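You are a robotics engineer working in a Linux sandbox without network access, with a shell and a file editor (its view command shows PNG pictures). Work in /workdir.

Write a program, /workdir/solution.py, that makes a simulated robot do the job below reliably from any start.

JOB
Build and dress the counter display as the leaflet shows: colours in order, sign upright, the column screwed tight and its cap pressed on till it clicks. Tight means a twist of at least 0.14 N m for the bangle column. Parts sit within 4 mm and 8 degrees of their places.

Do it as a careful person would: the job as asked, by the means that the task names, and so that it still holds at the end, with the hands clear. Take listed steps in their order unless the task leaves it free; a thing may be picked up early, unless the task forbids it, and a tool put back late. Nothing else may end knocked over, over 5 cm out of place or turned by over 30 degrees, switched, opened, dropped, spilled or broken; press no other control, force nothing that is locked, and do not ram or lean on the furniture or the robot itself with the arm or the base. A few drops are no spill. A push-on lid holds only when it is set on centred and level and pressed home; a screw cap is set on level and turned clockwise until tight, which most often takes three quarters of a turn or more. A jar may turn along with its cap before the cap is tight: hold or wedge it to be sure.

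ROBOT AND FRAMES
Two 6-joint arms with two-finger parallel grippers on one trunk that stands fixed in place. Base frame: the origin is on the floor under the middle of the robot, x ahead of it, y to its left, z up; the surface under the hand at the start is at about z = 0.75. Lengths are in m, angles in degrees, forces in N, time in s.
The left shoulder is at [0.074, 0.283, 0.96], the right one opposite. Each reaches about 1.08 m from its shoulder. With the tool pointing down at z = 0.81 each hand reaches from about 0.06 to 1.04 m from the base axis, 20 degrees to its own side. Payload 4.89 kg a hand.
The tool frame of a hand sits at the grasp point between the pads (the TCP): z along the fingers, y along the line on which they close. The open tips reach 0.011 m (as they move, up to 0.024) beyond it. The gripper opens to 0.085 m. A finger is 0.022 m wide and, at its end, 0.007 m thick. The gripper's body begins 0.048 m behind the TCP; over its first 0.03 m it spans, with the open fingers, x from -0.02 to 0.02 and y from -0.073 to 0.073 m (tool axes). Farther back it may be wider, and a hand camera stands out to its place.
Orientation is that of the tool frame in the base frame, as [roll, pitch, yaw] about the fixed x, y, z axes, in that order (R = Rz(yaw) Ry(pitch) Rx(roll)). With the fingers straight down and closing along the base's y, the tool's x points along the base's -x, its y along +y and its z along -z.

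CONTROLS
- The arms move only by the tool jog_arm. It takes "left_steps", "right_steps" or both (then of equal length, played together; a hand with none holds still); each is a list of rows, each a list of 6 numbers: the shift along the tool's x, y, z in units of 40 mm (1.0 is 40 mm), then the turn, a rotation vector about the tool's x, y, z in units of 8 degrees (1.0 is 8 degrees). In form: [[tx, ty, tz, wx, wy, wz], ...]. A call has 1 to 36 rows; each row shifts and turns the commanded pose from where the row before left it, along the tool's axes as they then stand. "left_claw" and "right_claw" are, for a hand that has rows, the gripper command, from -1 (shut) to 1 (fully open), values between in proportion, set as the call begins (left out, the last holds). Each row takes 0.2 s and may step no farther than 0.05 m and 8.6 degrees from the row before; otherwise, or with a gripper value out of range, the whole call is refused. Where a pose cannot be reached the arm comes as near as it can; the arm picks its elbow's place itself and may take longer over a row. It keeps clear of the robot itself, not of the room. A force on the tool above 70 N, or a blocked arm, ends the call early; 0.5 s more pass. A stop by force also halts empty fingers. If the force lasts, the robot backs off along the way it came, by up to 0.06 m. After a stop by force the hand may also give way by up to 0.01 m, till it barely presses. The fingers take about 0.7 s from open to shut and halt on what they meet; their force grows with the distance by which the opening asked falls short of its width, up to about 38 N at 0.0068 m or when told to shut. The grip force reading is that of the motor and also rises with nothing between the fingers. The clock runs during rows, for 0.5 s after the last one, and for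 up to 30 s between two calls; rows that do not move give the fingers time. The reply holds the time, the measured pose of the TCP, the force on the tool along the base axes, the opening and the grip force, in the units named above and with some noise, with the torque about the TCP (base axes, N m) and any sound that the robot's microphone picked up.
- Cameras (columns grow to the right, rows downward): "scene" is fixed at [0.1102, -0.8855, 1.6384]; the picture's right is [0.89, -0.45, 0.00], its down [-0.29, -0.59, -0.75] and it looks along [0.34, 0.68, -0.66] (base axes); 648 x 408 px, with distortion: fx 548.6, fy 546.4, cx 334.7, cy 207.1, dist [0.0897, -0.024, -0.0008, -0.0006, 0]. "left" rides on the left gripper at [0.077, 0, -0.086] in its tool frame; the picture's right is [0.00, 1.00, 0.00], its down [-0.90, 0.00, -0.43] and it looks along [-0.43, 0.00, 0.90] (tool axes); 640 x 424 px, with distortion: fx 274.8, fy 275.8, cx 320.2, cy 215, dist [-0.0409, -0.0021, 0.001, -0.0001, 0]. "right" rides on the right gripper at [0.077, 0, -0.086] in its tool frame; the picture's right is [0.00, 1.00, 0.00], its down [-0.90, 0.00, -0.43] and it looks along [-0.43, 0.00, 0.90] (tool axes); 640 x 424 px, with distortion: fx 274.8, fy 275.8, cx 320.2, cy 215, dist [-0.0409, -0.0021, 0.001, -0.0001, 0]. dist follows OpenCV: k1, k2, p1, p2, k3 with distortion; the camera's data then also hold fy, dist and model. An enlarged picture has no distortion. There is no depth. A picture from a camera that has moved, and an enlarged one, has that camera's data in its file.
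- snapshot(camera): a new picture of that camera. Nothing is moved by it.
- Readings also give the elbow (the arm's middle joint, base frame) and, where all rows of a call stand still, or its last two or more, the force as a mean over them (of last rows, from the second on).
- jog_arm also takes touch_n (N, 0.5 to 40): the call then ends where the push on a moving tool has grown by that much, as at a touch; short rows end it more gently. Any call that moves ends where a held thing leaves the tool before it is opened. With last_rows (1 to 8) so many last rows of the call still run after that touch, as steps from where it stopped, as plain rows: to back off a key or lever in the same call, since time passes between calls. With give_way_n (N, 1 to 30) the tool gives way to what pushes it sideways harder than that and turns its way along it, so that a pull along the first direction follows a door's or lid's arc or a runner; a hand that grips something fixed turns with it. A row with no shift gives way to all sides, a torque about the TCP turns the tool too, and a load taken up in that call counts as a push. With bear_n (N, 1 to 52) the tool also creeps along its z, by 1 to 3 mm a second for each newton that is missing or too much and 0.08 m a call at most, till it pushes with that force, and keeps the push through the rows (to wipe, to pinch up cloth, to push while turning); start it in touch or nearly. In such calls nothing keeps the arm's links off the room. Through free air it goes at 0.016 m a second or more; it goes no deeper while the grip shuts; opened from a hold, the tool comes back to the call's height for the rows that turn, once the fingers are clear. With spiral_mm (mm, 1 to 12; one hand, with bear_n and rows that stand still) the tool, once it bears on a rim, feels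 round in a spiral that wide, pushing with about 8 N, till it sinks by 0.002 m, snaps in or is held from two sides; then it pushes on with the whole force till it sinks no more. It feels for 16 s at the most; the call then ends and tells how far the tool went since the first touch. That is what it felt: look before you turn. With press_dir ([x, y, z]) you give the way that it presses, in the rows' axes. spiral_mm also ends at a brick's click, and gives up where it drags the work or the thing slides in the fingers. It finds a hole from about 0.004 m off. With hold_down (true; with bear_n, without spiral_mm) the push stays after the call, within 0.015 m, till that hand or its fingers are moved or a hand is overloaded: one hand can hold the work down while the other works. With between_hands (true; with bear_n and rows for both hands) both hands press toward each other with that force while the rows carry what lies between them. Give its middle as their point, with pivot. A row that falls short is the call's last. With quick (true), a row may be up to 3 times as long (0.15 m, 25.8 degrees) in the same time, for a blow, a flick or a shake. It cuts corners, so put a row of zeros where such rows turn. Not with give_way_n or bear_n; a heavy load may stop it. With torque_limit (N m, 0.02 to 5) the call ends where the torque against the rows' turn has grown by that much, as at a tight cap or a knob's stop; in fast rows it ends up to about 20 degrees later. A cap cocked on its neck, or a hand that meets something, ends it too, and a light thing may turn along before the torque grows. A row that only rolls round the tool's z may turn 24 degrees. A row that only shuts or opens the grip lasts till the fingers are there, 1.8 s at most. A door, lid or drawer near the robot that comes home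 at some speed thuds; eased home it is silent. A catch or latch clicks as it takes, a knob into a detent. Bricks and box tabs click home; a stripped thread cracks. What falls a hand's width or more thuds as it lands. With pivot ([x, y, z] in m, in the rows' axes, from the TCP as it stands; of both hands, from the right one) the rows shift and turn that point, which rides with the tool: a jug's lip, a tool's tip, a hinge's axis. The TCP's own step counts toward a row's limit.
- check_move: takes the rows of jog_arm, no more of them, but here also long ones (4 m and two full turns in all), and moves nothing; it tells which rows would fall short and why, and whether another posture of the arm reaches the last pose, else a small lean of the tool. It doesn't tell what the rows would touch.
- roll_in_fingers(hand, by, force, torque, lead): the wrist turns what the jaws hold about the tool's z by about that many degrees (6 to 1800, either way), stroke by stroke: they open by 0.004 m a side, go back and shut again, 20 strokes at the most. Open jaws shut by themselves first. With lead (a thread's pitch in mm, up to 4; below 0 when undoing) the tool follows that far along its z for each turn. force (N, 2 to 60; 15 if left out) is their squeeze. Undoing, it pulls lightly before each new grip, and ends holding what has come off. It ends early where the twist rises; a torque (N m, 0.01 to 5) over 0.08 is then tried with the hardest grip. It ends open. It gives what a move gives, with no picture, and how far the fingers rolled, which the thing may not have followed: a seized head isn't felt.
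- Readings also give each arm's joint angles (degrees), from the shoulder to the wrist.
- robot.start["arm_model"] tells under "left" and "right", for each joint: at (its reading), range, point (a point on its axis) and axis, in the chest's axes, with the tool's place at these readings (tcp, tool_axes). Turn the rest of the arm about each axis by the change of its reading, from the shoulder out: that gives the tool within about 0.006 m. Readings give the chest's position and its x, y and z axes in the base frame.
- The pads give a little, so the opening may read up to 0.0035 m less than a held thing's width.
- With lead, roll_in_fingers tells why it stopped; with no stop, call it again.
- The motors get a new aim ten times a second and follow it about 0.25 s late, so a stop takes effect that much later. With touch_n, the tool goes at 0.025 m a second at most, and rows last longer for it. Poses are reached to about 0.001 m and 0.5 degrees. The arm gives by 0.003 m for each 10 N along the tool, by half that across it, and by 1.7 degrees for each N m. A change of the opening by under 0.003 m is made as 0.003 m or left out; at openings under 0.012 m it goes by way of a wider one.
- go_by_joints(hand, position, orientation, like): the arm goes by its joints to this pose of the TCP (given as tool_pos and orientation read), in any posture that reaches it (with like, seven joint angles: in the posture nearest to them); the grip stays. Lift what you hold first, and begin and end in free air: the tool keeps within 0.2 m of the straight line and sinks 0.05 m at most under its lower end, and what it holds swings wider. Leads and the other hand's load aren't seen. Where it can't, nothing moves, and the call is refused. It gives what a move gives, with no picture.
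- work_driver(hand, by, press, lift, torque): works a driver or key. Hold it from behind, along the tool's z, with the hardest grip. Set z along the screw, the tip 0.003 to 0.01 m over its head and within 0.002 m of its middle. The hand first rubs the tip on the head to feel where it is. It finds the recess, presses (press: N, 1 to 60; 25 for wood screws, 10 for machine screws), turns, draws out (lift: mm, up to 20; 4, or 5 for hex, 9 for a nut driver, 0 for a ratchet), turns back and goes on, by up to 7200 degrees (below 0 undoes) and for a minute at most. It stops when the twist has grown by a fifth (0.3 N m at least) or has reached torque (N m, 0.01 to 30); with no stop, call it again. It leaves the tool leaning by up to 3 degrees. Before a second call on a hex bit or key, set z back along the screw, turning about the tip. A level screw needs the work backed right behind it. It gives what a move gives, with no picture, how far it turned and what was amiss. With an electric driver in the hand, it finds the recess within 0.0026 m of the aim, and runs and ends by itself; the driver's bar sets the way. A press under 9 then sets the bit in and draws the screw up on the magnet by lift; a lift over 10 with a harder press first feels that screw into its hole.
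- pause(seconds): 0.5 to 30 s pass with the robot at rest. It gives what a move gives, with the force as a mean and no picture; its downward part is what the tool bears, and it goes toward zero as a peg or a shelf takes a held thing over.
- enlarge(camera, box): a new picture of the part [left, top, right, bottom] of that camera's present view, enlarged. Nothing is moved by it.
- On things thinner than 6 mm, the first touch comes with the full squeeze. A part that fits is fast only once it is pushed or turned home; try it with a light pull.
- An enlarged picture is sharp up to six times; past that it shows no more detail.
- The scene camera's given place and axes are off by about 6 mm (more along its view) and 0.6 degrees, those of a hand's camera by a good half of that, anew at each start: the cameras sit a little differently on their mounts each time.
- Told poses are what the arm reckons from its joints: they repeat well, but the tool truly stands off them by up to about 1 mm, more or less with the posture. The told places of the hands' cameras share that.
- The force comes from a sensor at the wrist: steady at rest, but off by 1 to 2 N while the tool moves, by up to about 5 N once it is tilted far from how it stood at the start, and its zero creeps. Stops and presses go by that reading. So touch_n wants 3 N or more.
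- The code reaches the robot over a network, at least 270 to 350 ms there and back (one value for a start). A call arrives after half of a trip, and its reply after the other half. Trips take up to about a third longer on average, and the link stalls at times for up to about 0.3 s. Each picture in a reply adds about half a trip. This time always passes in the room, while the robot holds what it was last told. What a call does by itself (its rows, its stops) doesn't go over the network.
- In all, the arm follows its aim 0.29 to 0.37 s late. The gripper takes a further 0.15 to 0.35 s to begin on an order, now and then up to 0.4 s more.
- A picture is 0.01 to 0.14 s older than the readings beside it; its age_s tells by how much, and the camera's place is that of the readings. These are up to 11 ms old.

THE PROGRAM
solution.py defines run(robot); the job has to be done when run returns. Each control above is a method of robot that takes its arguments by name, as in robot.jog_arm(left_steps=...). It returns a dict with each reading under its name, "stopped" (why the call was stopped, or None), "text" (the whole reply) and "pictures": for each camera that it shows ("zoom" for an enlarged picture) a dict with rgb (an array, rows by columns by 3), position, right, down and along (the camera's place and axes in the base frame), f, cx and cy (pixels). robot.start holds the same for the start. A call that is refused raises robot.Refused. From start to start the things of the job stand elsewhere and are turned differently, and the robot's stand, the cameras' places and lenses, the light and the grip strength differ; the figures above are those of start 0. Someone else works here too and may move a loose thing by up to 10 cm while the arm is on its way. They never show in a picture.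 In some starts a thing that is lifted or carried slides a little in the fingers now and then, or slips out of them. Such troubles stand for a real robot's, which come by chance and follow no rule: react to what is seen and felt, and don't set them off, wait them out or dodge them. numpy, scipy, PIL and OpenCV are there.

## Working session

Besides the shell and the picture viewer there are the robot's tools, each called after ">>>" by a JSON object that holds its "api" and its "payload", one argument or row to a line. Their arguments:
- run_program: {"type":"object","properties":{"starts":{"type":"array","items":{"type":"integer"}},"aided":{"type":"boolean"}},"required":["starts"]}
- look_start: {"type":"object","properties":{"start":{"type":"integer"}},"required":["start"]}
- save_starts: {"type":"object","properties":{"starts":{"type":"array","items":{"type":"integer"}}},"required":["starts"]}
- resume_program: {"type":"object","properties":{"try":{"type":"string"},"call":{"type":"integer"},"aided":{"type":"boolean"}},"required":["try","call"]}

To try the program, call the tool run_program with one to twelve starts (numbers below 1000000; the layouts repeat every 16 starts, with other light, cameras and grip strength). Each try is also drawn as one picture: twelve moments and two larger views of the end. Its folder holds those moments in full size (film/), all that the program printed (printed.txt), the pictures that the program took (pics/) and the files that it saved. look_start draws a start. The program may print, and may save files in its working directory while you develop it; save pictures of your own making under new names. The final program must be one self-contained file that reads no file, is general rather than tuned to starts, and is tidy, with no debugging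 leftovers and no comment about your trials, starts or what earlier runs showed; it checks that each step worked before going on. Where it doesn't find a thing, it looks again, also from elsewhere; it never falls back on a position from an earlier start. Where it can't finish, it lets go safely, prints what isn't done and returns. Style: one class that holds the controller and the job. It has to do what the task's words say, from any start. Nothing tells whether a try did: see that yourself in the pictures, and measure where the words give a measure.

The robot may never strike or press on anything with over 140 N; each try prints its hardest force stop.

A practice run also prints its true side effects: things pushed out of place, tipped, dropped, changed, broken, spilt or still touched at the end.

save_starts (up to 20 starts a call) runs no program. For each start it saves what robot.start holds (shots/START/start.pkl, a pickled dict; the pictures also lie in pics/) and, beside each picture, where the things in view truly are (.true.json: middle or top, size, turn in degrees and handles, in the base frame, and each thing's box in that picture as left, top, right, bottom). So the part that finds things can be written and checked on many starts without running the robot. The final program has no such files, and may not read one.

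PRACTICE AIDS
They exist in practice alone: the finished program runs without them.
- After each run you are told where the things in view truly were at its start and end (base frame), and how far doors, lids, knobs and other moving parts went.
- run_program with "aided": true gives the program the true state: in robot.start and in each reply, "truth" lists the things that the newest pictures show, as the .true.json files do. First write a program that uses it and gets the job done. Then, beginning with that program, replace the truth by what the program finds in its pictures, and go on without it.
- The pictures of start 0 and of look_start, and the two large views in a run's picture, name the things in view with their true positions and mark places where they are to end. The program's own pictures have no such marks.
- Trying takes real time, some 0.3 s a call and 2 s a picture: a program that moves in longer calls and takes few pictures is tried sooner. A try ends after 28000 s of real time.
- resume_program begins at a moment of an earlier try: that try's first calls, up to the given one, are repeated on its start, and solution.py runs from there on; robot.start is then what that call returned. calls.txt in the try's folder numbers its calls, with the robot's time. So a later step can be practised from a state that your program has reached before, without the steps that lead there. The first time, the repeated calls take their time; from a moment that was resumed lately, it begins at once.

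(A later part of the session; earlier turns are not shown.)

```bash
cd /workdir; cat src/20_move.py src/30_see.py
```

```text
    # ------------------------------------------------------------------ the arms

    def pose(self, hand):
        """Where the TCP is and the tool's axes."""
        axes = Rotation.from_euler("xyz", self.readings[hand + "_orientation"], degrees=True).as_matrix()
        return posed(np.array(self.readings[hand + "_tool_pos"]) + self.offset[hand], axes)

    def opening(self, hand):
        return self.readings[hand + "_opening"]

    def kinematics(self, hand, joints):
        """The tool's pose at these joint angles, and the direction of each joint's axis with a point on it."""
        arm, frame = self.arms[hand], self.chest
        axes, points = np.empty((2, len(joints), 3))
        for k, (axis, point, change) in enumerate(zip(arm["axis"], arm["point"], np.radians(joints - arm["at"]))):
            axes[k], points[k] = frame.axes @ axis, outward(frame, point)
            turned = frame.axes @ turn(axis * change)
            frame = posed(points[k] - turned @ point, turned)
        return compose(frame, posed(arm["tcp"], arm["tool_axes"].T)), axes, points

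    def joints_for(self, hand, goal, joints):
        """The joint angles near the given ones that reach a pose, with points on the arm; None if there are none."""
        for _ in range(25):
            tool, axes, points = self.kinematics(hand, joints)
            miss = np.r_[goal.at - tool.at, cv2.Rodrigues(goal.axes @ tool.axes.T)[0].ravel()]
            if np.linalg.norm(miss) < 0.001:
                return joints, np.vstack([points[4:], np.linspace(points[3], points[4], 5)[:-1]])
            jacobian = np.hstack([np.cross(axes, tool.at - points), axes]).T
            step = np.degrees(jacobian.T @ np.linalg.solve(jacobian @ jacobian.T + 1e-4 * np.eye(6), miss))
            joints = joints + step * min(1, 25 / np.abs(step).max())
        return None, None

    def posture_is_easy(self, hand, joints, wrist):
        """Whether the joints keep off their stops, the elbow is bent, and the wrist is clear of the trunk and the other arm."""
        low, high = self.arms[hand]["range"].T
        shoulder = self.arms[other_hand(hand)]["point"][1]
        return (np.all(np.abs(joints - (low + high) / 2) <= np.maximum((high - low) / 2 - 5, 0.1))
                and joints[3] > 14 and 20 < joints[5] < 160 and wrist[1, 1] * SIDE[hand] > -0.15
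                and np.hypot(*wrist.T[:2]).min() > 0.15 and np.linalg.norm(inward(self.chest, wrist) - shoulder, axis=1).min() > 0.28)

    def reaches(self, hand, poses, joints=None):
        """Whether the arm can follow these poses with room to spare, from the given joint angles or from anywhere."""
        free, links = joints is None, []
        joints = self.arms[hand]["at"] if free else joints
        for pose in poses:
            joints, points = self.joints_for(hand, pose, joints)
            if joints is not None and free and not links:
                joints = np.r_[joints[:-1], (joints[-1] + 180) % 360 - 180]
            if joints is None or not self.posture_is_easy(hand, joints, points[:3]):
                return False
            links.append(points)
        return min(self.room(np.vstack(links), self.held and self.held.part, 0.08)) > 0.068

    def room(self, points, skip=None, reach=0.03):
        """How far points keep from the ground, and from everything else; beyond the reach it is not worked out."""
        floor, room = points[:, 2].min() - TABLE_TOP, reach
        if self.board is None:
            return floor, room
        room = min(room, (WALLS - inward(self.board, points)[:, :2].max(0)).min())
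        low = points[points[:, 2] < BASE_TOP + 0.012 + reach]
        for thing in (self.board, self.base):
            floor = thing.shape.distance(inward(thing, low)).min(initial=floor)
        middle, half = (points.max(0) + points.min(0)) / 2, np.ptp(points, axis=0) / 2
        for thing in self.parts + [self.leaflet] * (self.leaflet is not None):
            extent = np.abs(thing.axes) @ thing.shape.extent + reach
            if thing is not skip and np.all(np.abs(thing.at - middle) < half + extent):
                near = points[np.all(np.abs(points - thing.at) < extent, 1)]
                room = thing.shape.distance(inward(thing, near)).min(initial=room)
        return floor, room

    def hand_points(self, poses, opening, load=None):
        """Points on the gripper, and on what it holds, in all these poses."""
        skin = hand_skin(round(min(opening, 0.085) / MM))
        if load is not None:
            points = outward(load, np.vstack([load.part.shape.skin, load.part.shape.core]))
            skin = np.vstack([skin] + [points + UP * sag for sag in {0, load.sag}])
        return np.vstack([outward(pose, skin) for pose in poses])

    def drive(self, hand, poses, opening=None, **options):
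        """Takes a hand through poses, one to a row, and returns the last reply."""
        rows, last = [], self.aim[hand]
        for pose in poses:
            rows.append(np.r_[inward(last, pose.at) / 0.04, np.degrees(turn_vector(last.axes.T @ pose.axes)) / 8].tolist())
            last = pose
        grip = {} if opening is None else {hand + "_claw": float(np.clip(opening / 0.0425 - 1, -1, 1))}
        for first in range(0, len(rows), 36):
            reply = self.robot.jog_arm(**{hand + "_steps": rows[first:first + 36]}, **grip, **options)
            self.readings.update(reply)
            self.clicked |= "heard: snap" in reply["text"]
            if reply["stopped"]:
                break
        distance, degrees = apart(last, self.pose(hand))
        self.aim[hand] = self.pose(hand) if reply["stopped"] or distance > 0.002 or degrees > 1 else last
        return reply

    def bear(self, hand, poses, force, **options):
        """Goes through poses while pushing down with a force, then takes the push off again."""
        reply = self.drive(hand, poses, bear_n=force, press_dir=(-UP @ self.aim[hand].axes).tolist(), **options)
        if not reply["stopped"]:
            self.aim[hand] = shifted(self.pose(hand), -UP * force * ARM_GIVE)
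            self.move(hand, self.pose(hand), 0.004)
        return reply

    def move(self, hand, goal, step=0.02, **options):
        """Moves in a straight line and comes to rest."""
        return self.drive(hand, glide(self.aim[hand], goal, step) + [goal] * 2, **options)

    def set_fingers(self, hand, opening):
        self.drive(hand, [self.aim[hand]] * 3, opening)

    def ways(self, hand, goal, opening):
        """The corners of ways to a pose, the simplest and lowest first.

        At each end the hand goes straight up, or back along its fingers, or turns them down. The last ways lead through open space.
        """
        start, hub = self.aim[hand], posed([0.5, 0.15 * SIDE[hand], 1.0], facing(0))

        def raised(pose, level, manner):
            pose = (pose, backed(pose, 0.03), posed(pose.at, turn(swing(pose.axes[:, 2], -UP)) @ pose.axes))[manner]
            return shifted(pose, UP * max(0, level - self.hand_points([pose], opening, self.held)[:, 2].min()))

        distance, degrees = apart(start, goal)
        if distance < 0.06 and degrees < 20:
            yield [start, start, goal]
        for by, levels in (([], (0.865, 0.9, 0.93, 0.98, 1.05)), ([hub], (0.865, 0.95))):
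            for first, last, level in itertools.product(range(3), range(3), levels):
                yield [start, raised(start, level, first), *by, raised(goal, level, last), goal]

    def route(self, hand, goal, opening):
        """The legs of a way to a pose that keeps clear of everything, as low as is safe, or None.

        Only the first and the last leg may come as close to things as the two ends do.
        The fingers take the new opening after the first.
        """
        joints, now = np.array(self.readings[hand + "_joint angles"], float), self.opening(hand)

        def room(poses, width):
            return min(CLEAR, *self.room(self.hand_points(poses, width, self.held), self.held and self.held.part))

        leaving, arriving = room([self.aim[hand]], now), room([goal], opening)
        for corners in self.ways(hand, goal, opening) if arriving > 0.001 else ():
            pairs = list(itertools.pairwise(corners))
            needs = [leaving, *[CLEAR] * (len(pairs) - 2), arriving if len(pairs) > 2 else min(leaving, arriving)]
            for long in [None] + [k for k in range(1, len(pairs) - 1) if apart(*pairs[k])[1] > 1]:
                legs = []
                for k, ((one, other), need) in enumerate(zip(pairs, needs)):
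                    if room([one] + glide(one, other, 0.012, long_way=k == long), opening if k else now) < need - 0.002:
                        break
                    leg = glide(one, other, 0.03 if self.held else 0.045, long_way=k == long) + [other]
                    legs.append(leg if apart(one, other) > (0.0005, 0.1) else [])
                else:
                    if self.reaches(hand, sum(legs, []) + [goal], joints):
                        return legs
        return None

    def fly(self, hand, goal, opening=None, **options):
        """Takes a hand to a pose in free air, with a new opening if one is given, and tells whether it got there."""
        change = opening is not None and abs(opening - self.opening(hand)) > 0.002
        legs = self.route(hand, goal, opening if change else self.opening(hand))
        if legs is None or change and legs[0] and self.drive(hand, legs[0])["stopped"]:
            return False
        if change:
            legs[0] = [self.aim[hand]] * 4
        reply = self.drive(hand, sum(legs, []) + [goal], opening, **options)
        distance, degrees = apart(goal, self.pose(hand))
        if not reply["stopped"] and (0.002 < distance < 0.02 or 1 < degrees < 6):
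            reply = self.move(hand, goal)
        distance, degrees = apart(goal, self.pose(hand))
        return not reply["stopped"] and distance < 0.004 and degrees < 2

    def travel(self, hand, goal, opening=None, **options):
        """Flies a hand to a pose, once the other one is out of the way."""
        self.take_turn(hand)
        return self.fly(hand, goal, opening, **options)

    def take_turn(self, hand):
        """Parks the other arm before this one begins to work."""
        if self.active != hand:
            self.park(other_hand(hand))
            self.active = hand

    def park(self, hand):
        """Takes an empty hand to its own side, high over the bench."""
        if not any(self.fly(hand, posed([x, 0.36 * SIDE[hand], 1.1], facing(0)), 0.085) for x in (0.35, 0.4)):
            raise RuntimeError(f"the {hand} arm cannot get out of the way")
    # ------------------------------------------------------------------ pictures

    def look(self, hand, part=None):
        """A new picture; given a part, it is enlarged about it and knows what else may be in the way."""
        if part is None:
            return self.make_view(hand, self.robot.snapshot(camera=hand)["pictures"][hand])
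        frame = self.frames[hand]
        x, y, depth = inward(self.camera(hand, self.pose(hand)), part.at)
        half = frame.size / 2 * np.clip((0.04 + max(part.shape.size)) * frame.focus / depth / frame.size[1], 0.2, 1.0)
        middle = np.clip(np.array([x, y]) / depth * frame.focus + frame.middle, half, frame.size - half)
        box = np.r_[middle - half, middle + half].round().astype(int).tolist()
        view = self.make_view(hand, self.robot.enlarge(camera=hand, box=box)["pictures"]["zoom"])
        sight = np.linspace(part.at, view.at, 20)
        view.screens = [thing for thing in [self.base, self.board] + self.parts if thing is not part
                        and thing.shape.distance(inward(thing, sight)).min() < max(part.shape.size) / 2 + 0.01]
        return view

    def camera(self, hand, tool):
        """The pose of a hand's camera for a pose of the tool."""
        mount = self.mount[hand]
        return compose(tool, posed(CAMERA_AT + CAMERA_AXES @ mount[3:], CAMERA_AXES @ turn(mount[:3])))

    def make_view(self, hand, picture):
        """A hand camera's picture, rid of its distortion and ready for measuring."""
        rgb = np.asarray(picture["rgb"], np.float32)
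        lens = np.array([[picture["f"], 0, picture["cx"]], [0, picture.get("fy", picture["f"]), picture["cy"]], [0, 0, 1]])
        if "dist" in picture:
            warp = cv2.initUndistortRectifyMap(lens, np.array(picture["dist"], float), None, lens, rgb.shape[1::-1], cv2.CV_32F)
            rgb = np.clip(cv2.remap(rgb, *warp, cv2.INTER_CUBIC, borderMode=cv2.BORDER_REPLICATE), 0, 255)
        smooth = cv2.GaussianBlur(rgb, (0, 0), 0.7)
        grey = smooth.mean(2)
        tones = np.int16(np.dstack([np.log(grey + 12), -1.3 * np.diff(smooth) / (grey[..., None] + 30)]) / GRAIN)
        view = Record(hand=hand, rgb=np.uint8(rgb + 0.5), tones=tones, lens=lens, colour=None, edges={}, screens=[],
                      opening=self.opening(hand), told=shifted(self.pose(hand), -self.offset[hand]))
        self.place_view(view)
        return view

    def place_view(self, view):
        """Applies the calibration to a view and works out where its own gripper is in the way."""
        vars(view).update(vars(self.camera(view.hand, shifted(view.told, self.offset[view.hand]))))
        mount = self.camera(view.hand, posed(np.zeros(3), np.eye(3)))
        rows, columns = view.rgb.shape[:2]
        pixels = np.dstack(np.meshgrid(np.arange(1.5, columns + 2, 4), np.arange(1.5, rows + 2, 4)))
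        rays = self.rays(view, pixels.reshape(-1, 2)) @ mount.axes.T
        depth = np.full(len(rays), np.inf, np.float32)
        for middle, axes, half in list(zip(*hand_boxes(view.opening)))[:-3]:
            start, pace = (mount.at - middle) @ axes, 1 / (rays @ axes + 1e-12)
            enter = (-start * pace - (half + 0.0005) * np.abs(pace)).max(1)
            leave = (-start * pace + (half + 0.0005) * np.abs(pace)).min(1)
            depth = np.where((enter < leave) & (enter > 0), np.minimum(depth, enter), depth)
        view.gripper_depth = ndimage.minimum_filter(depth.reshape(pixels.shape[:2]), 3)

    @staticmethod
    def rays(view, pixels):
        """The directions of pixels in the camera's axes, with a depth of one."""
        return np.c_[pixels, np.ones(len(pixels))] @ np.linalg.inv(view.lens).T

    @staticmethod
    def project(view, points):
        """The pixels of points, and their depths."""
        seen = (points - view.at) @ (view.axes @ view.lens.T)
        depth = np.maximum(seen[..., 2], 1e-3)
        return seen[..., :2] / depth[..., None], depth

    @staticmethod
    def shown(view, pixels, depth):
        """Which of the projected points lie in the picture and clear of the gripper."""
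        rows, columns = view.rgb.shape[:2]
        u, v = np.clip(pixels[..., 0], 0, columns - 1), np.clip(pixels[..., 1], 0, rows - 1)
        inside = (u > 3) & (u < columns - 4) & (v > 3) & (v < rows - 4)
        return inside & (depth < view.gripper_depth[v.astype(int) // 4, u.astype(int) // 4])

    @staticmethod
    def unscreened(view, points):
        """Which points no other thing hides."""
        clear = np.ones(len(points), bool)
        for thing in view.screens:
            march = points[:, None] + unit(view.at - points)[:, None] * np.arange(0.002, 0.1, 0.003)[:, None]
            clear &= thing.shape.distance(inward(thing, march)).min(1) > -0.0005
        return clear

    @staticmethod
    def sample(image, pixels):
        """The values of an image at pixels; those of a map that is kept in whole grains come as floats."""
        pixels = np.asarray(pixels, np.float32)
        values = cv2.remap(image, pixels[..., 0], pixels[..., 1], cv2.INTER_LINEAR)
        return values * GRAIN if image.dtype == np.int16 else values

    def on_level(self, view, pixels, height):
        """The points at a given height that pixels look at."""
        rays = self.rays(view, pixels) @ view.axes.T
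        return view.at + rays * (height - view.at[2]) / np.minimum(rays[:, 2:], -1e-3)

    # ------------------------------------------------------------------ the base and the calibration

    @staticmethod
    def dark_spots(view):
        """The middles of the small dark spots on bright ground in a picture."""
        grey = cv2.GaussianBlur(view.rgb.mean(2), (0, 0), 0.6)
        ground = cv2.morphologyEx(grey, cv2.MORPH_CLOSE, np.ones((27, 27)))
        dark = 1 - grey / (ground + 1)
        labels, _ = ndimage.label((dark > 0.33) & (ground > 0.6 * np.percentile(grey, 98)))
        spots = []
        for label, (down, across) in enumerate(ndimage.find_objects(labels), 1):
            if min(down.start, across.start) < 5 or max(down.stop - down.start, across.stop - across.start) > 26:
                continue
            window = slice(down.start - 4, down.stop + 4), slice(across.start - 4, across.stop + 4)
            core = labels[window] == label
            near = ndimage.binary_dilation(core, iterations=2)
            rim = ndimage.binary_dilation(near, iterations=2) & ~near
            level = np.median(grey[window][rim])
            if core.sum() < 8 or grey[window][rim].min() < 0.7 * level:
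                continue
            shade = 1 - grey[window] / level
            weight = np.clip((shade / np.percentile(shade[core], 80) - 0.25) / 0.5, 0, 1) * near
            spots.append(np.array(ndimage.center_of_mass(weight))[::-1] + [window[1].start, window[0].start])
        return np.array(spots).reshape(-1, 2)

    def match_base(self, view):
        """The base's pose from the pattern of its holes in one picture, or None."""
        spots = self.dark_spots(view)
        if not 6 <= len(spots) <= 150:
            return None
        points = self.on_level(view, spots, BASE_TOP)
        best, least = None, np.inf
        for (i, j), (a, b) in itertools.product(itertools.permutations(range(len(points)), 2), ((0, 3), (1, 4))):
            seen, known = points[j] - points[i], HOLES[b] - HOLES[a]
            scale = np.linalg.norm(seen) / np.linalg.norm(known)
            if abs(scale - 1) < 0.07:
                axes = turn(swing(known, seen) * UP)
                origin = points[i] - scale * axes @ HOLES[a]
                gaps = np.linalg.norm((origin + scale * HOLES @ axes.T)[:, None] - points, axis=2).min(1)
                miss = np.minimum(gaps, 0.005).sum()
                if (gaps < 0.004).sum() >= 6 and miss < least:
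                    best, least = Record(at=origin, axes=axes, shape=SHAPES["base"]), miss
        return best

    def hole_pixels(self, view, base, within):
        """Which of the base's holes a picture shows, and where."""
        spots = self.dark_spots(view)
        pixels, depth = self.project(view, base.at + HOLES @ base.axes.T)
        if not len(spots):
            return np.zeros(len(HOLES), bool), pixels
        gaps = np.linalg.norm(pixels[:, None] - spots, axis=2) * (depth / view.lens[0, 0])[:, None]
        return (gaps.min(1) < within) & self.shown(view, pixels, depth), spots[gaps.argmin(1)]

    def solve_mounts(self, views):
        """Finds how each camera sits on its hand, the base's pose and the offset between the arms."""
        sights = [(view, *self.hole_pixels(view, self.base, 0.018)) for view in views]
        sights = [sight for sight in sights if sight[1].sum() >= 3]
        first = np.r_[np.zeros(15), self.base.at[:2], BASE_TOP, turn_vector(self.base.axes)[2]]
        spread = np.r_[[0.01] * 3, [0.005] * 3, [0.01] * 3, [0.005] * 3, [0.001] * 3, 1, 1, 0.002, 1]

        def misses(x):
            self.mount, self.offset = {"left": x[:6], "right": x[6:12]}, {"left": x[12:15] / 2, "right": -x[12:15] / 2}
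            self.base.at, self.base.axes, out = x[15:18], turn(x[18] * UP), []
            for view, found, pixels in sights:
                vars(view).update(vars(self.camera(view.hand, shifted(view.told, self.offset[view.hand]))))
                out.append((self.project(view, outward(self.base, HOLES))[0] - pixels)[found].ravel() / 0.3)
            return np.concatenate([*out, (x - first) / spread])

        left = misses(least_squares(misses, first, loss="soft_l1", x_scale=1e-3).x)
        for view in views:
            self.place_view(view)
        counts = [sum(sight[0].hand == hand for sight in sights) for hand in SIDE]
        return min(counts) >= 4 and np.median(np.abs(left)) < 1.5

    # ------------------------------------------------------------------ fitting outlines

    def outline(self, view, shape, at, axes, most=400, creases=True):
        """The visible outline of a shape, with a block's creases: the points, their pixels, outward normals and depths."""
        eye = (view.at - at) @ axes
        front = shape.faces @ np.r_[eye, -1]
        rim = np.flatnonzero(front.max(0) > 0 if creases and shape.creased else front[0] * front[1] < 0)
        points, along, one, two = shape.edges[:, rim[::len(rim) // most + 1]]
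        sight, out = unit(eye - points), one + two
        normal = unit(np.cross(along, sight))
        normal *= np.sign(np.einsum("ij,ij->i", normal, out))[:, None]
        reach = min(np.linalg.norm(shape.size), 0.09)
        march = (points + 0.0003 * normal)[:, None] + sight[:, None] * reach * np.linspace(0.1, 1, 18)[:, None] ** 2
        clear = shape.distance(march).min(1) > 0
        points, along, normal = at + points[clear] @ axes.T, along[clear] @ axes.T, normal[clear] @ axes.T
        (pixels, ahead, beside), (depth, _, _) = self.project(
            view, np.stack([points, points + MM * along, points + MM * normal]))
        flat = unit((ahead - pixels)[:, ::-1] * [1, -1])
        scale = np.einsum("ij,ij->i", flat, beside - pixels) / MM
        keep = self.shown(view, pixels, depth) & self.unscreened(view, points) & (points[:, 2] > self.ground(points) - 0.003)
        return Record(points=points[keep], normal=normal[keep], pixels=pixels[keep], depth=depth[keep],
                      flat=(flat * np.sign(scale)[:, None])[keep], scale=np.abs(scale)[keep])

    def edge_offsets(self, view, line, reach):
        """How far the nearest clear edge lies outside each point of an outline, and how clear it is."""
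        span = int(np.ceil(reach * line.scale.mean())) + 2
        steps = np.arange(-span - 1, span + 2)
        across = line.pixels[:, None] + steps[:, None] * line.flat[:, None]
        beside = line.flat[:, None, ::-1] * [1.3, -1.3]
        corner = np.array(view.rgb.shape[1::-1]) - 1
        before, tones, after = (self.sample(view.tones, np.clip(across + k * beside, 0, corner)) for k in (-1, 0, 1))
        tones = (before + tones + after) / 3
        slope = np.linalg.norm(tones[:, 2:] - tones[:, :-2], axis=2)
        askew = np.linalg.norm(after - before, axis=2)[:, 2:-2]
        left, middle, right = slope[:, :-2], slope[:, 1:-1], slope[:, 2:]
        offsets = (steps[2:-2] + 0.5 * (right - left) / np.maximum(2 * middle - left - right, 1e-6)) / line.scale[:, None]
        clear = middle**2 / (middle**2 + 3 * askew**2 + 0.03**2) * ((middle >= left) & (middle > right))
        best = (clear * middle**0.15 * np.exp(-0.7 * (offsets / reach) ** 2)).argmax(1)
        rows = np.arange(len(best))
        return np.clip(offsets[rows, best], -0.05, 0.05), clear[rows, best]

    def refine(self, shape, at, axes, views, reach=0.004, trust=(0.01, 0.01, 0.01, 0.5, 0.5, 0.5), frame=np.eye(3)):
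        """Pulls a shape's outline onto the edges; trust is how far the first pose may be off, along a frame's axes."""
        first_at, first_axes, frames = at, axes, np.kron(np.eye(2), frame)
        stiffness = frames / np.square(trust) @ frames.T
        for shrink in (1, 0.8, 0.6, 0.45, 0.3, 0.2, 0.1, 0.1):
            rows, offsets, weights, widths = [], [], [], []
            for view in views:
                line = self.outline(view, shape, at, axes)
                if len(line.points) > 5:
                    width = max(reach * shrink, 0.9 / line.scale.mean(), 0.0005)
                    offset, clear = self.edge_offsets(view, line, width)
                    rows.append(np.c_[line.normal, np.cross(line.points - at, line.normal)])
                    offsets.append(offset)
                    weights.append(clear / (0.0005 + 0.6 / line.scale) ** 2)
                    widths.append(np.full(len(offset), width))
            if not rows:
                break
            rows, offsets, weights, widths = (np.concatenate(item) for item in (rows, offsets, weights, widths))
            pull = stiffness @ np.r_[first_at - at, turn_vector(first_axes @ axes.T)]
            step = np.zeros(6)
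            for _ in range(4):
                weighted = rows.T * weights / (1 + (2 * (offsets - rows @ step) / widths) ** 2) ** 2
                step = np.linalg.solve(weighted @ rows + stiffness, weighted @ offsets + pull)
            at, axes = at + step[:3], turn(step[3:]) @ axes
        return Record(at=at, axes=axes, shape=shape)

    def agreement(self, shape, at, axes, views, printed=None):
        """The share of a shape's outline that lies on edges.

        It counts for less if the edges all run one way. On a printed thing, those with its colour beyond them don't count.
        """
        total, count = 0.0, 0
        for view in views:
            line = self.outline(view, shape, at, axes)
            if len(line.points) > 5:
                width = max(0.9 / line.scale.mean(), 0.0005)
                offset, clear = self.edge_offsets(view, line, width)
                match = clear * np.exp(-0.5 * (offset / width) ** 2)
                if printed:
                    match *= 1 - self.sample(self.colour_map(view, printed), [line.pixels + 3 * line.flat])[0]
                ways = (line.flat @ np.array([about_z(way)[:2, 0] for way in range(0, 180, 15)]).T) ** 4
                worst = np.min((match @ ways + 3 * match.mean()) / (ways.sum(0) + 3))
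                total += len(match) * match.mean() ** 0.6 * worst**0.4
                count += len(match)
        return total / (count + 8)

    def balance_colours(self, views):
        """Learns from the mat how bright each camera is and what cast it has."""
        points = outward(self.board, np.array([[x, y, -0.02] for x in (-0.11, 0.1) for y in np.arange(-0.15, 0.16, 0.03)]))
        for hand in SIDE:
            colours = []
            for view in (view for view in views if view.hand == hand):
                pixels, depth = self.project(view, points)
                colours += list(self.sample(cv2.blur(view.rgb, (5, 5)), [pixels])[0, self.shown(view, pixels, depth)])
            self.white[hand] = np.float32(np.median(colours, 0) / MAT_COLOUR)
```

```bash
cd /workdir; cat src/40_find.py src/50_survey.py
```

```text
    # ------------------------------------------------------------------ finding the parts

    def map_ground(self):
        """Draws the heights of the table, the board and the base into a map with a cell per millimetre."""
        self.map_corner = self.board.at[:2] - 0.8
        self.heights = np.full((1600, 1600), TABLE_TOP, np.float32)
        for thing, holes in ((self.board, RACK_HOLES), (self.base, HOLES)):
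            for across, along, (_, top) in thing.shape.bounds:
                corners = np.c_[across[[0, 1, 1, 0]], along[[0, 0, 1, 1]], np.zeros(4)]
                cv2.fillConvexPoly(self.heights, self.cells(thing, corners), BASE_TOP + top)
            for hole in holes:
                cv2.circle(self.heights, self.cells(thing, hole).tolist(), 7, BASE_TOP + hole[2] - 0.012, -1)

    def cells(self, thing, points):
        """The cells of the map under points of a thing."""
        return np.round((outward(thing, points)[..., :2] - self.map_corner) / MM).astype(np.int32)

    def ground(self, points):
        """The height of the fixed things under points."""
        cells = np.float32((points[..., :2] - self.map_corner) / MM).reshape(-1, points.shape[-2] if points.ndim > 1 else 1, 2)
        heights = cv2.remap(self.heights, cells, None, cv2.INTER_NEAREST, borderMode=cv2.BORDER_REPLICATE)
        return heights.reshape(points.shape[:-1])

    def resting_height(self, shape, places, axes):
        """How high the middle of a shape lies when it rests on the ground at these places."""
        skin = shape.skin @ axes.T
        skin = skin[skin[:, 2] < skin[:, 2].min() + 0.025]
        return (self.ground(places[..., None, :2] + skin[:, :2]) - skin[:, 2]).max(-1)

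    def colour_map(self, view, colour):
        """How much each pixel looks like a colour, from 0 to 1."""
        if view.colour != colour:
            red, green, blue = cv2.split(cv2.GaussianBlur(view.rgb / self.white[view.hand], (0, 0), 0.7))
            level = np.maximum(np.maximum(red, green), blue)
            chroma = (red - (green + blue) / 2 + 0.866j * (green - blue)) / (level + 0.05)
            if colour == "white":
                like = np.clip((0.3 - np.abs(chroma)) / 0.1, 0, 1) * np.clip((level - 0.33) / 0.15, 0, 1)
            elif colour == "black":
                like = np.clip((0.27 - level) / 0.1, 0, 1) * np.clip((0.3 - np.abs(chroma)) / 0.1, 0, 1)
            else:
                off = np.degrees(np.angle(chroma * np.exp(-1j * np.radians(HUES[colour]))))
                pale = 0.3 if colour in LIKE_WOOD else 0.14
                like = np.clip((np.abs(chroma) - pale) / 0.2, 0, 1) * np.exp(-(off / 15) ** 4)
            view.colour, view.likeness = colour, np.int16(like / GRAIN)
        return view.likeness

    def edge_map(self, view, blur):
        """The direction of the sharp edges near each pixel, as a vector of the doubled angle."""
        if not view.edges:
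            across, down = (cv2.Sobel(view.tones * GRAIN, cv2.CV_32F, k, 1 - k) / 4 for k in (1, 0))
            doubled = (across**2 - down**2).sum(2) + 2j * (across * down).sum(2)
            slope, normal = np.sqrt(np.abs(doubled)), np.exp(0.5j * np.angle(doubled))
            pixels = np.dstack(np.meshgrid(np.arange(slope.shape[1]), np.arange(slope.shape[0])))
            near, far = ([self.sample(slope, pixels + side * k * np.dstack([normal.real, normal.imag])) for side in (1, -1)]
                         for k in (1, 3))
            sharp = np.maximum(slope - (far[0] + far[1]) / 2, 0) * (slope >= np.maximum(*near))
            free = np.isinf(view.gripper_depth).repeat(4, 0).repeat(4, 1)[:slope.shape[0], :slope.shape[1]]
            edges = normal**2 * free * sharp**2 / (sharp**2 + 0.04**2)
            view.edges[0] = np.int16(np.dstack([edges.real, edges.imag]) / GRAIN)
        if blur not in view.edges:
            spread = cv2.GaussianBlur(view.edges[0] * GRAIN, (0, 0), blur) * blur * 2.5
            view.edges[blur] = np.int16(spread / np.maximum(np.linalg.norm(spread, axis=2, keepdims=True), 1) / GRAIN)
        return view.edges[blur]

    def best_views(self, views, at, count):
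        """The views that show a point largest."""
        sights = [(view, *self.project(view, at)) for view in views]
        sights = [(view.lens[0, 0] / depth, view) for view, pixel, depth in sights if self.shown(view, pixel, depth)]
        return [view for _, view in sorted(sights, key=lambda sight: -sight[0])[:count]]

    def search(self, kind, colour, middle, views, rests, step, lifts=(0,)):
        """The likely poses of a part on a grid about a place, resting on the ground or lifted off it, the best first."""
        shape, cells = SHAPES[kind], np.arange(-10, 11) * step
        places = np.stack(np.meshgrid(middle[0] + cells, middle[1] + cells, [TABLE_TOP + 0.02]), -1).reshape(-1, 3)
        tint = [self.sample(self.colour_map(view, colour), self.project(view, places[None])[0]).max() for view in views]
        if sum(tint) <= 0.3 * len(views):
            return []
        found = []
        for axes, lift in itertools.product(rests, lifts):
            places[:, 2] = self.resting_height(shape, places, axes) + lift
            centre = np.r_[middle[:2], places[:, 2].max()]
            edges, tint, total = np.zeros(len(places)), 0, 4
            for view in views:
                line = self.outline(view, shape, centre, axes, most=60, creases=False)
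                if len(line.points) > 5:
                    matrix = (view.axes @ view.lens.T).astype(np.float32)
                    seen = np.float32(line.points - view.at) @ matrix + (np.float32(places - centre) @ matrix)[:, None]
                    pixels, scale = seen[..., :2] / seen[..., 2:], line.scale.mean()
                    near = self.sample(self.edge_map(view, max(1.5, round(0.6 * step * scale))), pixels)
                    u, v = np.float32(line.flat.T)
                    along = np.maximum(near[..., 0] * (u * u - v * v) + near[..., 1] * (2 * u * v), 0)
                    edges += along.sum(1) - np.hypot(along @ u, along @ v) * (kind != "leaflet")
                    tint += self.sample(self.colour_map(view, colour), pixels - np.float32(line.flat * scale * 0.002)).sum(1)
                    total += len(line.points)
            scores = edges / total * np.minimum(0.1 + 1.5 * tint / total, 1)
            grid = scores.reshape(len(cells), -1)
            peaks = np.flatnonzero((grid == ndimage.maximum_filter(grid, 9)) & (grid > 0.5 * grid.max()))
            found += [Record(score=scores[k], at=places[k].copy(), axes=axes, lift=lift) for k in peaks]
        return sorted(found, key=lambda pose: -pose.score)

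    def sweep(self, kind, colour, views, lifts):
        """The places on the bench that look like a part."""
        found = []
        for window in itertools.product(*(np.arange(low + 0.04, high, 0.08) for low, high in BENCH), [-0.01]):
            middle = outward(self.board, np.array(window))
            if not self.behind_leaflet(middle, 0.04):
                over_base = self.base.shape.distance(inward(self.base, middle)) < 0.05
                found += self.search(kind, colour, middle, self.best_views(views, middle, 5), RESTS[kind][0], 0.004,
                                     lifts if over_base else (0,))
        return found

    def behind_leaflet(self, point, margin):
        local = (point - self.leaflet.at) @ self.leaflet.axes
        return local[0] > margin and abs(local[1]) < self.leaflet.shape.size[1] / 2 - margin

    def rate(self, part, views):
        """How well a part in its pose explains the pictures, by its edges and its colour."""
        tint = [0.0]
        for view in views:
            points = outward(part, part.shape.core)
            pixels, depth = self.project(view, points)
            seen = self.shown(view, pixels, depth) & self.unscreened(view, points)
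            tint += list(self.sample(self.colour_map(view, part.colour), [pixels])[0, seen])
        printed = part.colour if part.kind == "sign" else None
        return self.agreement(part.shape, part.at, part.axes, views, printed) * min(1.0, np.mean(tint) / 0.6) ** 0.7

    def fit(self, kind, colour, pose, views, **limits):
        """A part fitted to the pictures from a first pose, with its score."""
        part = self.refine(SHAPES[kind], pose.at, pose.axes, views, **limits)
        part.kind, part.colour, part.placed = kind, colour, False
        part.score = self.rate(part, views)
        return part

    def fit_near(self, kind, colour, place, views, lift=0):
        """The fitted poses of a part near a place."""
        views = self.best_views(views, place, 8)
        poses = self.search(kind, colour, place, views[:5], RESTS[kind][1], 0.002, lift + np.array([0, -4, 4] if lift else [0]) * MM)
        return [self.fit(kind, colour, pose, views) for pose in poses[:3]]

    def reads_upright(self, sign, views):
        """Whether a sign's pose has its print the right way up: the longer line of words is the upper one."""
        along, up = np.meshgrid(np.arange(44, 68, 0.7) * MM, np.arange(2, 18) * MM)
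        ink = 0.0
        for view, end in itertools.product(views, (1, -1)):
            halves = [self.project(view, outward(sign, np.dstack([0 * up, end * along, half * up]))) for half in (1, -1)]
            if all(self.shown(view, *half).all() for half in halves):
                upper, lower = (np.median(self.sample(view.tones, pixels)[..., 0].std(1)) for pixels, _ in halves)
                ink += (upper - lower) * abs(unit(inward(sign, view.at))[0])
        self.note("ink", round(float(ink), 3))  #D
        return ink >= 0

    def shows_bore(self, cap, views):
        """Whether the upper side of a cap is the one with the bore."""
        top = cap.at + 0.005 * cap.axes[:, 2] * np.sign(cap.axes[2, 2])
        bore = self.refine(SHAPES["cap's bore"], top, cap.axes, views, trust=(0.001, 0.001, 0.004, 1e-3, 1e-3, 1e-3))
        return self.agreement(bore.shape, bore.at, bore.axes, views) > LIKELY

    @staticmethod
    def gap(one, other):
        """How far two things are apart; below zero they overlap."""
        points = one.at + np.vstack([one.shape.core, one.shape.skin]) @ one.axes.T
        return other.shape.distance((points - other.at) @ other.axes).min()

    def identify(self, kinds, colour, views, lifts=(0,)):
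        """Looks for parts of one family and colour beside those that are known."""
        seeds, known = [], self.parts
        poses = [pose for kind in set(kinds) for pose in self.sweep(kind, colour, views, lifts)]
        for pose in sorted(poses, key=lambda pose: -pose.score):
            taken = seeds + [part for part in known if not (part.placed and part.colour != colour)]
            if len(seeds) < 1 + 2 * len(kinds) and not self.behind_leaflet(pose.at, -0.01) and all(
                    np.linalg.norm((pose.at - other.at)[:2]) > 0.02 for other in taken):
                seeds.append(pose)
        fits = [fit for seed in seeds for kind in set(kinds) for fit in self.fit_near(kind, colour, seed.at, views, seed.lift)]
        found, missing = [], list(kinds)
        for fit in sorted(fits, key=lambda fit: -fit.score):
            if fit.kind in missing and fit.score > 0.25 and all(self.gap(fit, other) > -0.0015 for other in found + known):
                self.settle(fit)
                found.append(fit)
                missing.remove(fit.kind)
        return found

    def find_leaflet(self, views):
        """Fits the leaflet's easel, which the hands have to keep clear of."""
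        windows = itertools.product((0.27, 0.35), np.arange(-0.2, 0.21, 0.1), [0])
        poses = [pose for window in windows for pose in
                 self.search("leaflet", "white", self.board.at + self.board.axes @ window, views, RESTS["leaflet"], 0.004)[:2]]
        fits = [self.refine(SHAPES["leaflet"], pose.at, pose.axes, views, trust=(0.01, 0.01, 1e-4, 1e-3, 1e-3, 0.05))
                for pose in sorted(poses, key=lambda pose: -pose.score)[:12]]
        return max(fits, key=lambda fit: self.agreement(fit.shape, fit.at, fit.axes, views), default=None)

    # ------------------------------------------------------------------ looking about

    def viewpoint(self, hand, target, distance, slant, yaw):
        """The tool's pose for a view of a point, so many degrees off the vertical; None if the arm can't get there."""
        axes = facing(yaw, 25.5 - slant)
        pose = posed(target - axes @ (distance * CAMERA_AXES[:, 2] + CAMERA_AT), axes)
        return pose if min(self.room(self.hand_points([pose], 0.085))) > 0.018 and self.reaches(hand, [pose]) else None

    def in_sight(self, part, eye):
        """Whether nothing stands between an eye and a part, save what the part sits on."""
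        sight = np.linspace(part.at, eye, 40)[3:]
        return all(thing.shape.distance(inward(thing, sight)).min() > 0.008 for thing in self.parts + [self.leaflet]
                   if thing is not part and thing.shape.distance(inward(thing, part.at)) > 0.003)

    def look_from(self, hand, target, choices, part=None):
        """A view of a point from the first of the choices (distance, slant, yaw) that can be had, or None."""
        for choice in choices:
            pose = self.viewpoint(hand, target, *choice)
            if pose and (part is None or self.in_sight(part, self.camera(hand, pose).at)) and self.travel(hand, pose, 0.085):
                return self.look(hand, part)
        return None

    def find_base(self):
        """Looks for the base from high above, further and further afield."""
        for hand, x, y in (("right", 0.52, -0.03), ("left", 0.45, 0.1), ("right", 0.66, -0.1), ("left", 0.66, 0.2),
                           ("right", 0.36, -0.2), ("left", 0.36, 0.25)):
            view = self.look_from(hand, np.array([x, y, BASE_TOP]), [(0.44, 20, 0), (0.44, 5, 0)])
            self.base = view and self.match_base(view)
            if self.base:
                self.base.at[2] = BASE_TOP
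                return
        raise RuntimeError("the display's base is not to be seen")

    def calibrate(self):
        """Views the base from all sides with both hands, to learn how their cameras sit; returns the views."""
        self.find_base()
        self.board = Record(at=self.base.at, axes=self.base.axes, shape=SHAPES["board"])
        views = []
        for extra in (0, 20):
            for hand, side in SIDE.items():
                for distance, yaw, slant in ((0.3, 0, 45), (0.25, -75, 15), (0.27, -140, 25), (0.25, 75, 30), (0.21, 0, 15)):
                    choices = [(distance, slant, side * yaw * share + extra) for share in (1, 0.7, 0.4)]
                    views.append(self.look_from(hand, outward(self.base, np.array([0, 0.03, 0])), choices))
            views = [view for view in views if view]
            told = {hand: shifted(self.aim[hand], -self.offset[hand]) for hand in SIDE}
            solved = self.solve_mounts(views)
            self.aim = {hand: shifted(told[hand], self.offset[hand]) for hand in SIDE}
            if solved:
                self.board.at, self.board.axes = self.base.at, self.base.axes
                self.map_ground()
                self.balance_colours(views)
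                self.leaflet = self.find_leaflet(views)
                return views
        raise RuntimeError("the cameras could not be calibrated on the base")

    def survey(self, hands, skew=0):
        """Views of the bench, each hand taking its own half, from several sides."""
        views = []
        for hand in hands:
            for x, y, yaw, slant in ((-0.14, 0.1, 0, 12), (-0.14, 0.33, 0, 12), (0.11, 0.33, 0, 30), (0.13, 0.11, 0, 30),
                                     (0.1, 0.3, 70, 35), (-0.12, 0.32, 90, 35), (-0.16, 0.12, -90, 30),
                                     (0.11, 0.14, -90, 30), (0.08, 0.1, -160, 20), (0.05, 0.32, -150, 25)):
                target = outward(self.board, np.array([x, y * SIDE[hand], -0.01]))
                yaws = (yaw + skew + np.array([0, 30, -30])) * SIDE[hand]
                views.append(self.look_from(hand, target, itertools.product((0.28, 0.33), (slant, slant / 3, slant + 15), yaws)))
        return [view for view in views if view]

    def hand_for(self, point):
        """The hand that looks at a point: the one at work, unless the point lies well on the other side."""
        return self.active if point[1] * SIDE[self.active] > -0.13 else nearer_hand(point)

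    def views_round(self, point):
        """Views of the surroundings of a point from three sides."""
        hand, target = self.hand_for(point), np.r_[point[:2], BASE_TOP]
        views = [self.look_from(hand, target, itertools.product((0.27, 0.33), (28, 12), yaw + np.array([0, 25, -25, 50, -50])))
                 for yaw in (100, 0, -100)]
        return [view for view in views if view]

    def close_views(self, part, skew=0):
        """Enlarged views of a part from two sides; the sign's long edges need a third, from behind."""
        hand = self.hand_for(part.at)
        sides = [np.array([40, 65, 20, 90, 125]) * side + skew for side in (1, -1)]
        sides += [np.array([-140, 140, -120, 120, 180])] * (part.kind == "sign")
        views = [self.look_from(hand, part.at, itertools.product((0.19, 0.26), (38, 25, 12), yaws), part) for yaws in sides]
        return [view for view in views if view]
```

```bash
cd /workdir; cat src/60_plan.py src/80_job.py
```

```text
    # ------------------------------------------------------------------ choosing a grip

    def clearance(self, part, poses, opening):
        """The room that the hand has in these poses; over the ground, which is well known, it needs less."""
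        floor, room = self.room(self.hand_points(poses, opening), part, reach=0.012)
        return min(4 * (floor - 0.0005), room)

    def stances(self, part, grip, places, lift, budgets):
        """For each hand the best pose of the tool, within its budget, that holds a part by a grip in one of these places."""
        width, tools, best, budgets = grip.width, [], {}, dict(budgets)
        for place, likeness in itertools.product(places, likenesses(part.kind)):
            tool = compose(posed(place.at, place.axes @ likeness), inverse(grip))
            tilt, drop = angle(tool.axes[:, 2], -UP), getattr(place, "drop", 0)
            if tilt < 56 and (abs(tool.axes[2, 1]) < 0.3 or part.kind == "sign"):
                shun = sum(distance < 0.02 and degrees < 25 for distance, degrees in (apart(tool, bad) for bad in self.shunned))
                tools.append((tilt / 60 + abs(tool.axes[2, 1]) + 0.2 * (1 + tool.axes[0, 0]) + drop / 0.015 + shun, tool, drop))
        for ease, tool, drop in sorted(tools, key=lambda item: item[0]):
            for spare in (0.018, 0.009):
                ways = [([tool], width + spare), ([tool], width),
                        ([backed(tool, k * STAND_OFF) for k in (0.3, 0.65, 1)], width + spare),
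                        ([shifted(tool, UP * lift * k) for k in (0.3, 0.65, 1)], width)]
                room, cost = 1.0, ease + 0.3 * (spare < 0.01)
                for poses, opening in ways:
                    if room >= 0.003 and cost + crowding(room) < max(budgets.values()) - 0.1:
                        room = min(room, self.clearance(part, poses, opening))
                    else:
                        room = 0
                cost += crowding(room)
                for hand in budgets:
                    if room >= 0.003 and cost < budgets[hand] and self.reaches(
                            hand, [tool, backed(tool, STAND_OFF), shifted(tool, UP * (lift + 0.04))]):
                        best[hand] = Record(tool=tool, opening=width + spare, drop=drop, sink=0, cost=cost, room=room)
                        budgets[hand] = cost
        return best

    def plan(self, part, places, final, hands=SIDE):
        """The best hand and grip to take a part to one of some places, on the display or aside; None if there is none."""
        best, least, how = None, 9.0, HANDLING[part.kind]
        sides = {hand: min(side * part.at[1], max(side * place.at[1] for place in places)) for hand, side in SIDE.items()
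                 if hand in hands}
        stretch = {hand: 4 * max(0, -side) + 0.05 * (hand != self.active) for hand, side in sides.items() if side > -0.25}
        for grip in (grip for grip in grips(part.kind) if grip.lean <= how.lean or not final):
            budgets = {hand: least - grip.cost - cost for hand, cost in stretch.items() if grip.cost + cost < least - 0.15}
            picks = budgets and self.stances(part, grip, [part], 0.03, budgets)
            puts = picks and self.stances(part, grip, places, final * how.entry + 0.012,
                                          {hand: budgets[hand] - picks[hand].cost for hand in picks})
            for hand, put in puts.items():
                cost = grip.cost + stretch[hand] + picks[hand].cost + put.cost
                if cost < least:
                    best, least = Record(hand=hand, grip=grip, pick=picks[hand], put=put, final=final, cost=cost), cost
        return best

    def plan_home(self, part, step, hands=SIDE):
        """A plan that takes a part straight to its place, or None."""
        goal = compose(self.base, step.place)
        places = [Record(**vars(shifted(goal, UP * drop)), drop=drop) for drop in HANDLING[part.kind].drops]
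        return self.plan(part, places, True, hands)

    def free_spots(self, part):
        """Points on the mat where a part can be set down, far from everything else."""
        grid = np.array(list(itertools.product(np.arange(-0.16, 0.09, 0.02), np.arange(-0.32, 0.33, 0.02), [-0.02])))
        spots, radius = [], max(part.shape.size) / 2
        for ground in outward(self.board, grid):
            _, room = self.room(ground[None] + 0.03 * UP, part, reach=0.09)
            rim = ground + np.array([about_z(yaw)[0] for yaw in range(0, 360, 20)]) * (radius + 0.012)
            if np.ptp(self.ground(np.vstack([rim, (rim + ground) / 2]))) < 0.001 and room > radius + 0.015:
                spots.append((0.05 * np.linalg.norm(ground - part.at) - room, ground))
        chosen = []
        for _, ground in sorted(spots, key=lambda spot: spot[0]):
            if all(np.linalg.norm(ground - other) > 0.07 for other in chosen):
                chosen.append(ground)
        return chosen[:4]

    def places_aside(self, part, step):
        """Choices of poses on the mat for a part: first those from which it can be taken straight to its place."""
        if part.kind == "sign":
            yield [compose(self.board, posed(SIGN_STAND + UP * part.shape.size[2] / 2, np.eye(3)))]
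            return
        tilts = {"column": (0, 90), "bangle": (0, 40), "cap": (0, 40, 90), "ring": (0, 40)}.get(part.kind, (90,))
        spots, rest = self.free_spots(part), []
        for tilt, yaw in ((tilt, yaw) for tilt in tilts for yaw in ((180, 135, 225, 90, 270) if tilt else (0,))):
            axes = about_z(yaw) @ turn([0.0, np.radians(tilt), 0.0])
            places = [posed(spot - UP * (part.shape.skin @ axes[2]).min(), axes @ about_z(spin))
                      for spot in spots for spin in ((0, 90) if part.kind == "holder" else (0,))]
            if tilt == 90:
                rest += places
                places = [place for place in places if self.leads_home(part, place, step)]
            yield from [places] * bool(places)
        yield from [rest] * bool(rest)

    def leads_home(self, part, place, step):
        """Whether a part that lay in some other place could be taken from there to its own."""
        now = posed(part.at, part.axes)
        vars(part).update(vars(place))
        plan = self.plan_home(part, step)
        vars(part).update(vars(now))
        return plan is not None

    def plan_aside(self, part, step):
        """A plan that sets a part down on the mat, where it can be gripped better, or None."""
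        return next(filter(None, (self.plan(part, places, False) for places in self.places_aside(part, step))), None)

    def plan_relief(self, hand, step):
        """A plan that sets what a hand holds down on the mat, or None."""
        held = self.held
        for places in self.places_aside(held.part, step):
            for put in self.stances(held.part, held, places, 0.012, {hand: 9.0}).values():
                return Record(hand=hand, grip=posed(held.at, held.axes), put=put, final=False)
        return None

    def plan_edges(self, sign):
        """A plan that takes a flat sign by its long edges, the finger tips sunk to the ground, and offers it; or None."""
        plans = []
        for grip in edge_grips():
            for hand, pick in self.stances(sign, grip, [sign], 0.03, dict.fromkeys(SIDE, 9.0)).items():
                offer = compose(self.board, posed([-0.11, 0, 0.13], about_z(-90 * SIDE[hand]) @ turn([0, np.pi / 4, 0])))
                offer = compose(offer, inverse(grip))
                if self.reaches(hand, [offer, backed(offer, STAND_OFF)]):
                    pick.opening, pick.sink = grip.width + 0.009, 0.008
                    cost = grip.cost + pick.cost - SIDE[hand] * sign.at[1]
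                    plans.append(Record(hand=hand, grip=grip, pick=pick, offer=offer, cost=cost))
        return min(plans, key=lambda plan: plan.cost, default=None)

    def way_out(self, part, obstacles):
        """The shift that drags a part, with no climb, to where it lies level and has most room; None if there is none."""
        heights, skin = self.heights.copy(), outward(part, part.shape.skin)
        for other in obstacles + [self.leaflet]:
            if other is not part:
                top = outward(other, other.shape.skin)[:, 2].max()
                cv2.fillConvexPoly(heights, cv2.convexHull(self.cells(other, other.shape.skin)), top)
        covered = cv2.fillConvexPoly(np.zeros(heights.shape, np.uint8), cv2.convexHull(self.cells(part, part.shape.skin)), 1)
        footprint, middle = np.argwhere(covered)[::3, ::-1], self.cells(part, np.zeros(3))
        room = functools.cache(lambda level: cv2.distanceTransform(np.uint8(heights < level + 0.002), cv2.DIST_L2, 3))
        options = []
        for way in (about_z(yaw)[0] for yaw in range(0, 360, 15)):
            ahead, passed = skin @ way, 0.0
            lead = skin[ahead > ahead.max() - 0.003, 2].min()
            for distance in range(5, 140, 5):
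                shift = np.round(way[:2] * distance).astype(int)
                across, down = (footprint + shift).T
                under = heights[down, across]
                level, passed = under.max(), under[covered[down, across] == 0].max(initial=passed)
                if passed > lead + 0.002 or way[0] < 0 and inward(self.board, part.at + way * distance * MM)[0] < -0.18:
                    break
                support = cv2.convexHull(np.int32(footprint[under > level - 0.002]))
                margin = cv2.pointPolygonTest(support, middle.tolist(), True)
                if distance >= 15 and margin > (6 if part.kind == "sign" else 2) and level < lead + 0.002:
                    options.append((min(room(level)[down, across].min(), 30) + min(margin, 20) / 2 - distance / 8, way * distance * MM))
        return max(options, key=lambda option: option[0], default=(0, None))[1]

    # ------------------------------------------------------------------ the job

    def sits(self, part, step):
        """Whether a part is in the place of a step; one that is still to be fastened may stand a little proud."""
        seen = compose(inverse(compose(self.base, step.place)), part)
        square = part.shape.turned or abs(seen.axes[0, 0]) > np.cos(np.radians(6))
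        proud = np.clip(seen.at[2], 0, 0.006 * step.to_fasten)
        self.note("off", np.round(seen.at / MM, 1), round(angle(seen.axes[:, 2], UP), 1))  #D
        slack = 0.0025 if part.kind == "sign" else 0.0032
        return np.linalg.norm(seen.at - UP * proud) < slack and angle(seen.axes[:, 2], UP) < 7 and square

    def carry(self, part, step):
        """Takes a part to its place, or to where it can be gripped better."""
        plan = self.plan_home(part, step) or self.plan_aside(part, step)
        self.note("plan", plan and (plan.hand, plan.final, plan.grip.lean, float(round(plan.grip.cost, 1)), float(round(plan.cost, 1)), round(plan.pick.room / MM), round(plan.put.room / MM), float(plan.put.drop)))  #D
        if plan:
            if self.pick(part, plan):
                self.deliver(plan, step)
        elif part.kind == "sign" and (edges := self.plan_edges(part)):
            if self.pick(part, edges) and (plan := self.hand_over(edges, step)):
                self.deliver(plan, step)
        else:
            self.drag(part)

    def accept(self, part, step):
        """Marks a step as done."""
        vars(part).update(vars(compose(self.base, step.place)), placed=True)
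        step.part, self.shunned, self.clicked = part, [], False

    def advance(self, step):
        """Looks at the part of a step, and then carries it, fastens it, or accepts it where it is."""
        fasten = {"column": self.screw, "cap": self.press}.get(step.kind)
        step.tries += 1
        if step.tries > 14:
            raise RuntimeError(f"the {step.colour} {step.kind} does not go into its place")
        part = self.locate(step.kind, step.colour, outward(self.base, step.place.at))
        if step.balked or not self.sits(part, step):
            if fasten and not step.to_fasten:
                raise RuntimeError(f"the {step.kind} is fast, but not in its place")
            self.carry(part, step)
            step.balked = False
        elif step.to_fasten:
            step.to_fasten = step.balked = not fasten(part)
            self.check_base()
        else:
            self.accept(part, step)

    def review(self):
        """Looks again at the parts that sit loosely on top, and takes back the step of any that has left its place."""
        for step in reversed(self.steps):
            covered = any(other.part and bears(step, other) for other in self.steps)
            if step.part and step.kind not in ("column", "bangle", "cap") and not covered:
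                part, step.part = step.part, None
                if self.inspect(part) and part.kind == step.kind and self.sits(part, step):
                    self.accept(part, step)
                else:
                    self.note("undone", step.kind, step.colour)  #D
                    part.placed, self.disturbed = False, True

    def stand_clear(self):
        """Sets down whatever a hand still holds, and takes both hands away from the display."""
        if self.held:
            self.set_down(self.active)
        for hand in sorted(SIDE, key=lambda hand: hand != self.active):
            self.park(hand)

    def build(self):
        """Does the steps in their order, and takes stock anew after every mishap."""
        self.take_stock(self.calibrate() + self.survey(("right", "left")))
        while step := next((step for step in self.steps if not step.part), None):
            self.advance(step)
            if self.disturbed or all(step.part for step in self.steps):
                self.review()
            if self.disturbed:
                self.take_stock(self.survey(SIDE))

    def run(self):
        """Builds the display, stands clear whatever has happened, and says how far it got."""
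        for stage in (self.build, self.stand_clear):
            try:
                stage()
            except Exception as trouble:
                print(f"Stopped: {trouble}")
        undone = [f"{step.colour} {step.kind}" for step in self.steps if not step.part]
        print("Not done: " + ", ".join(undone) if undone else "The display is built and dressed.")


def run(robot):
    DisplayBuilder(robot).run()
```

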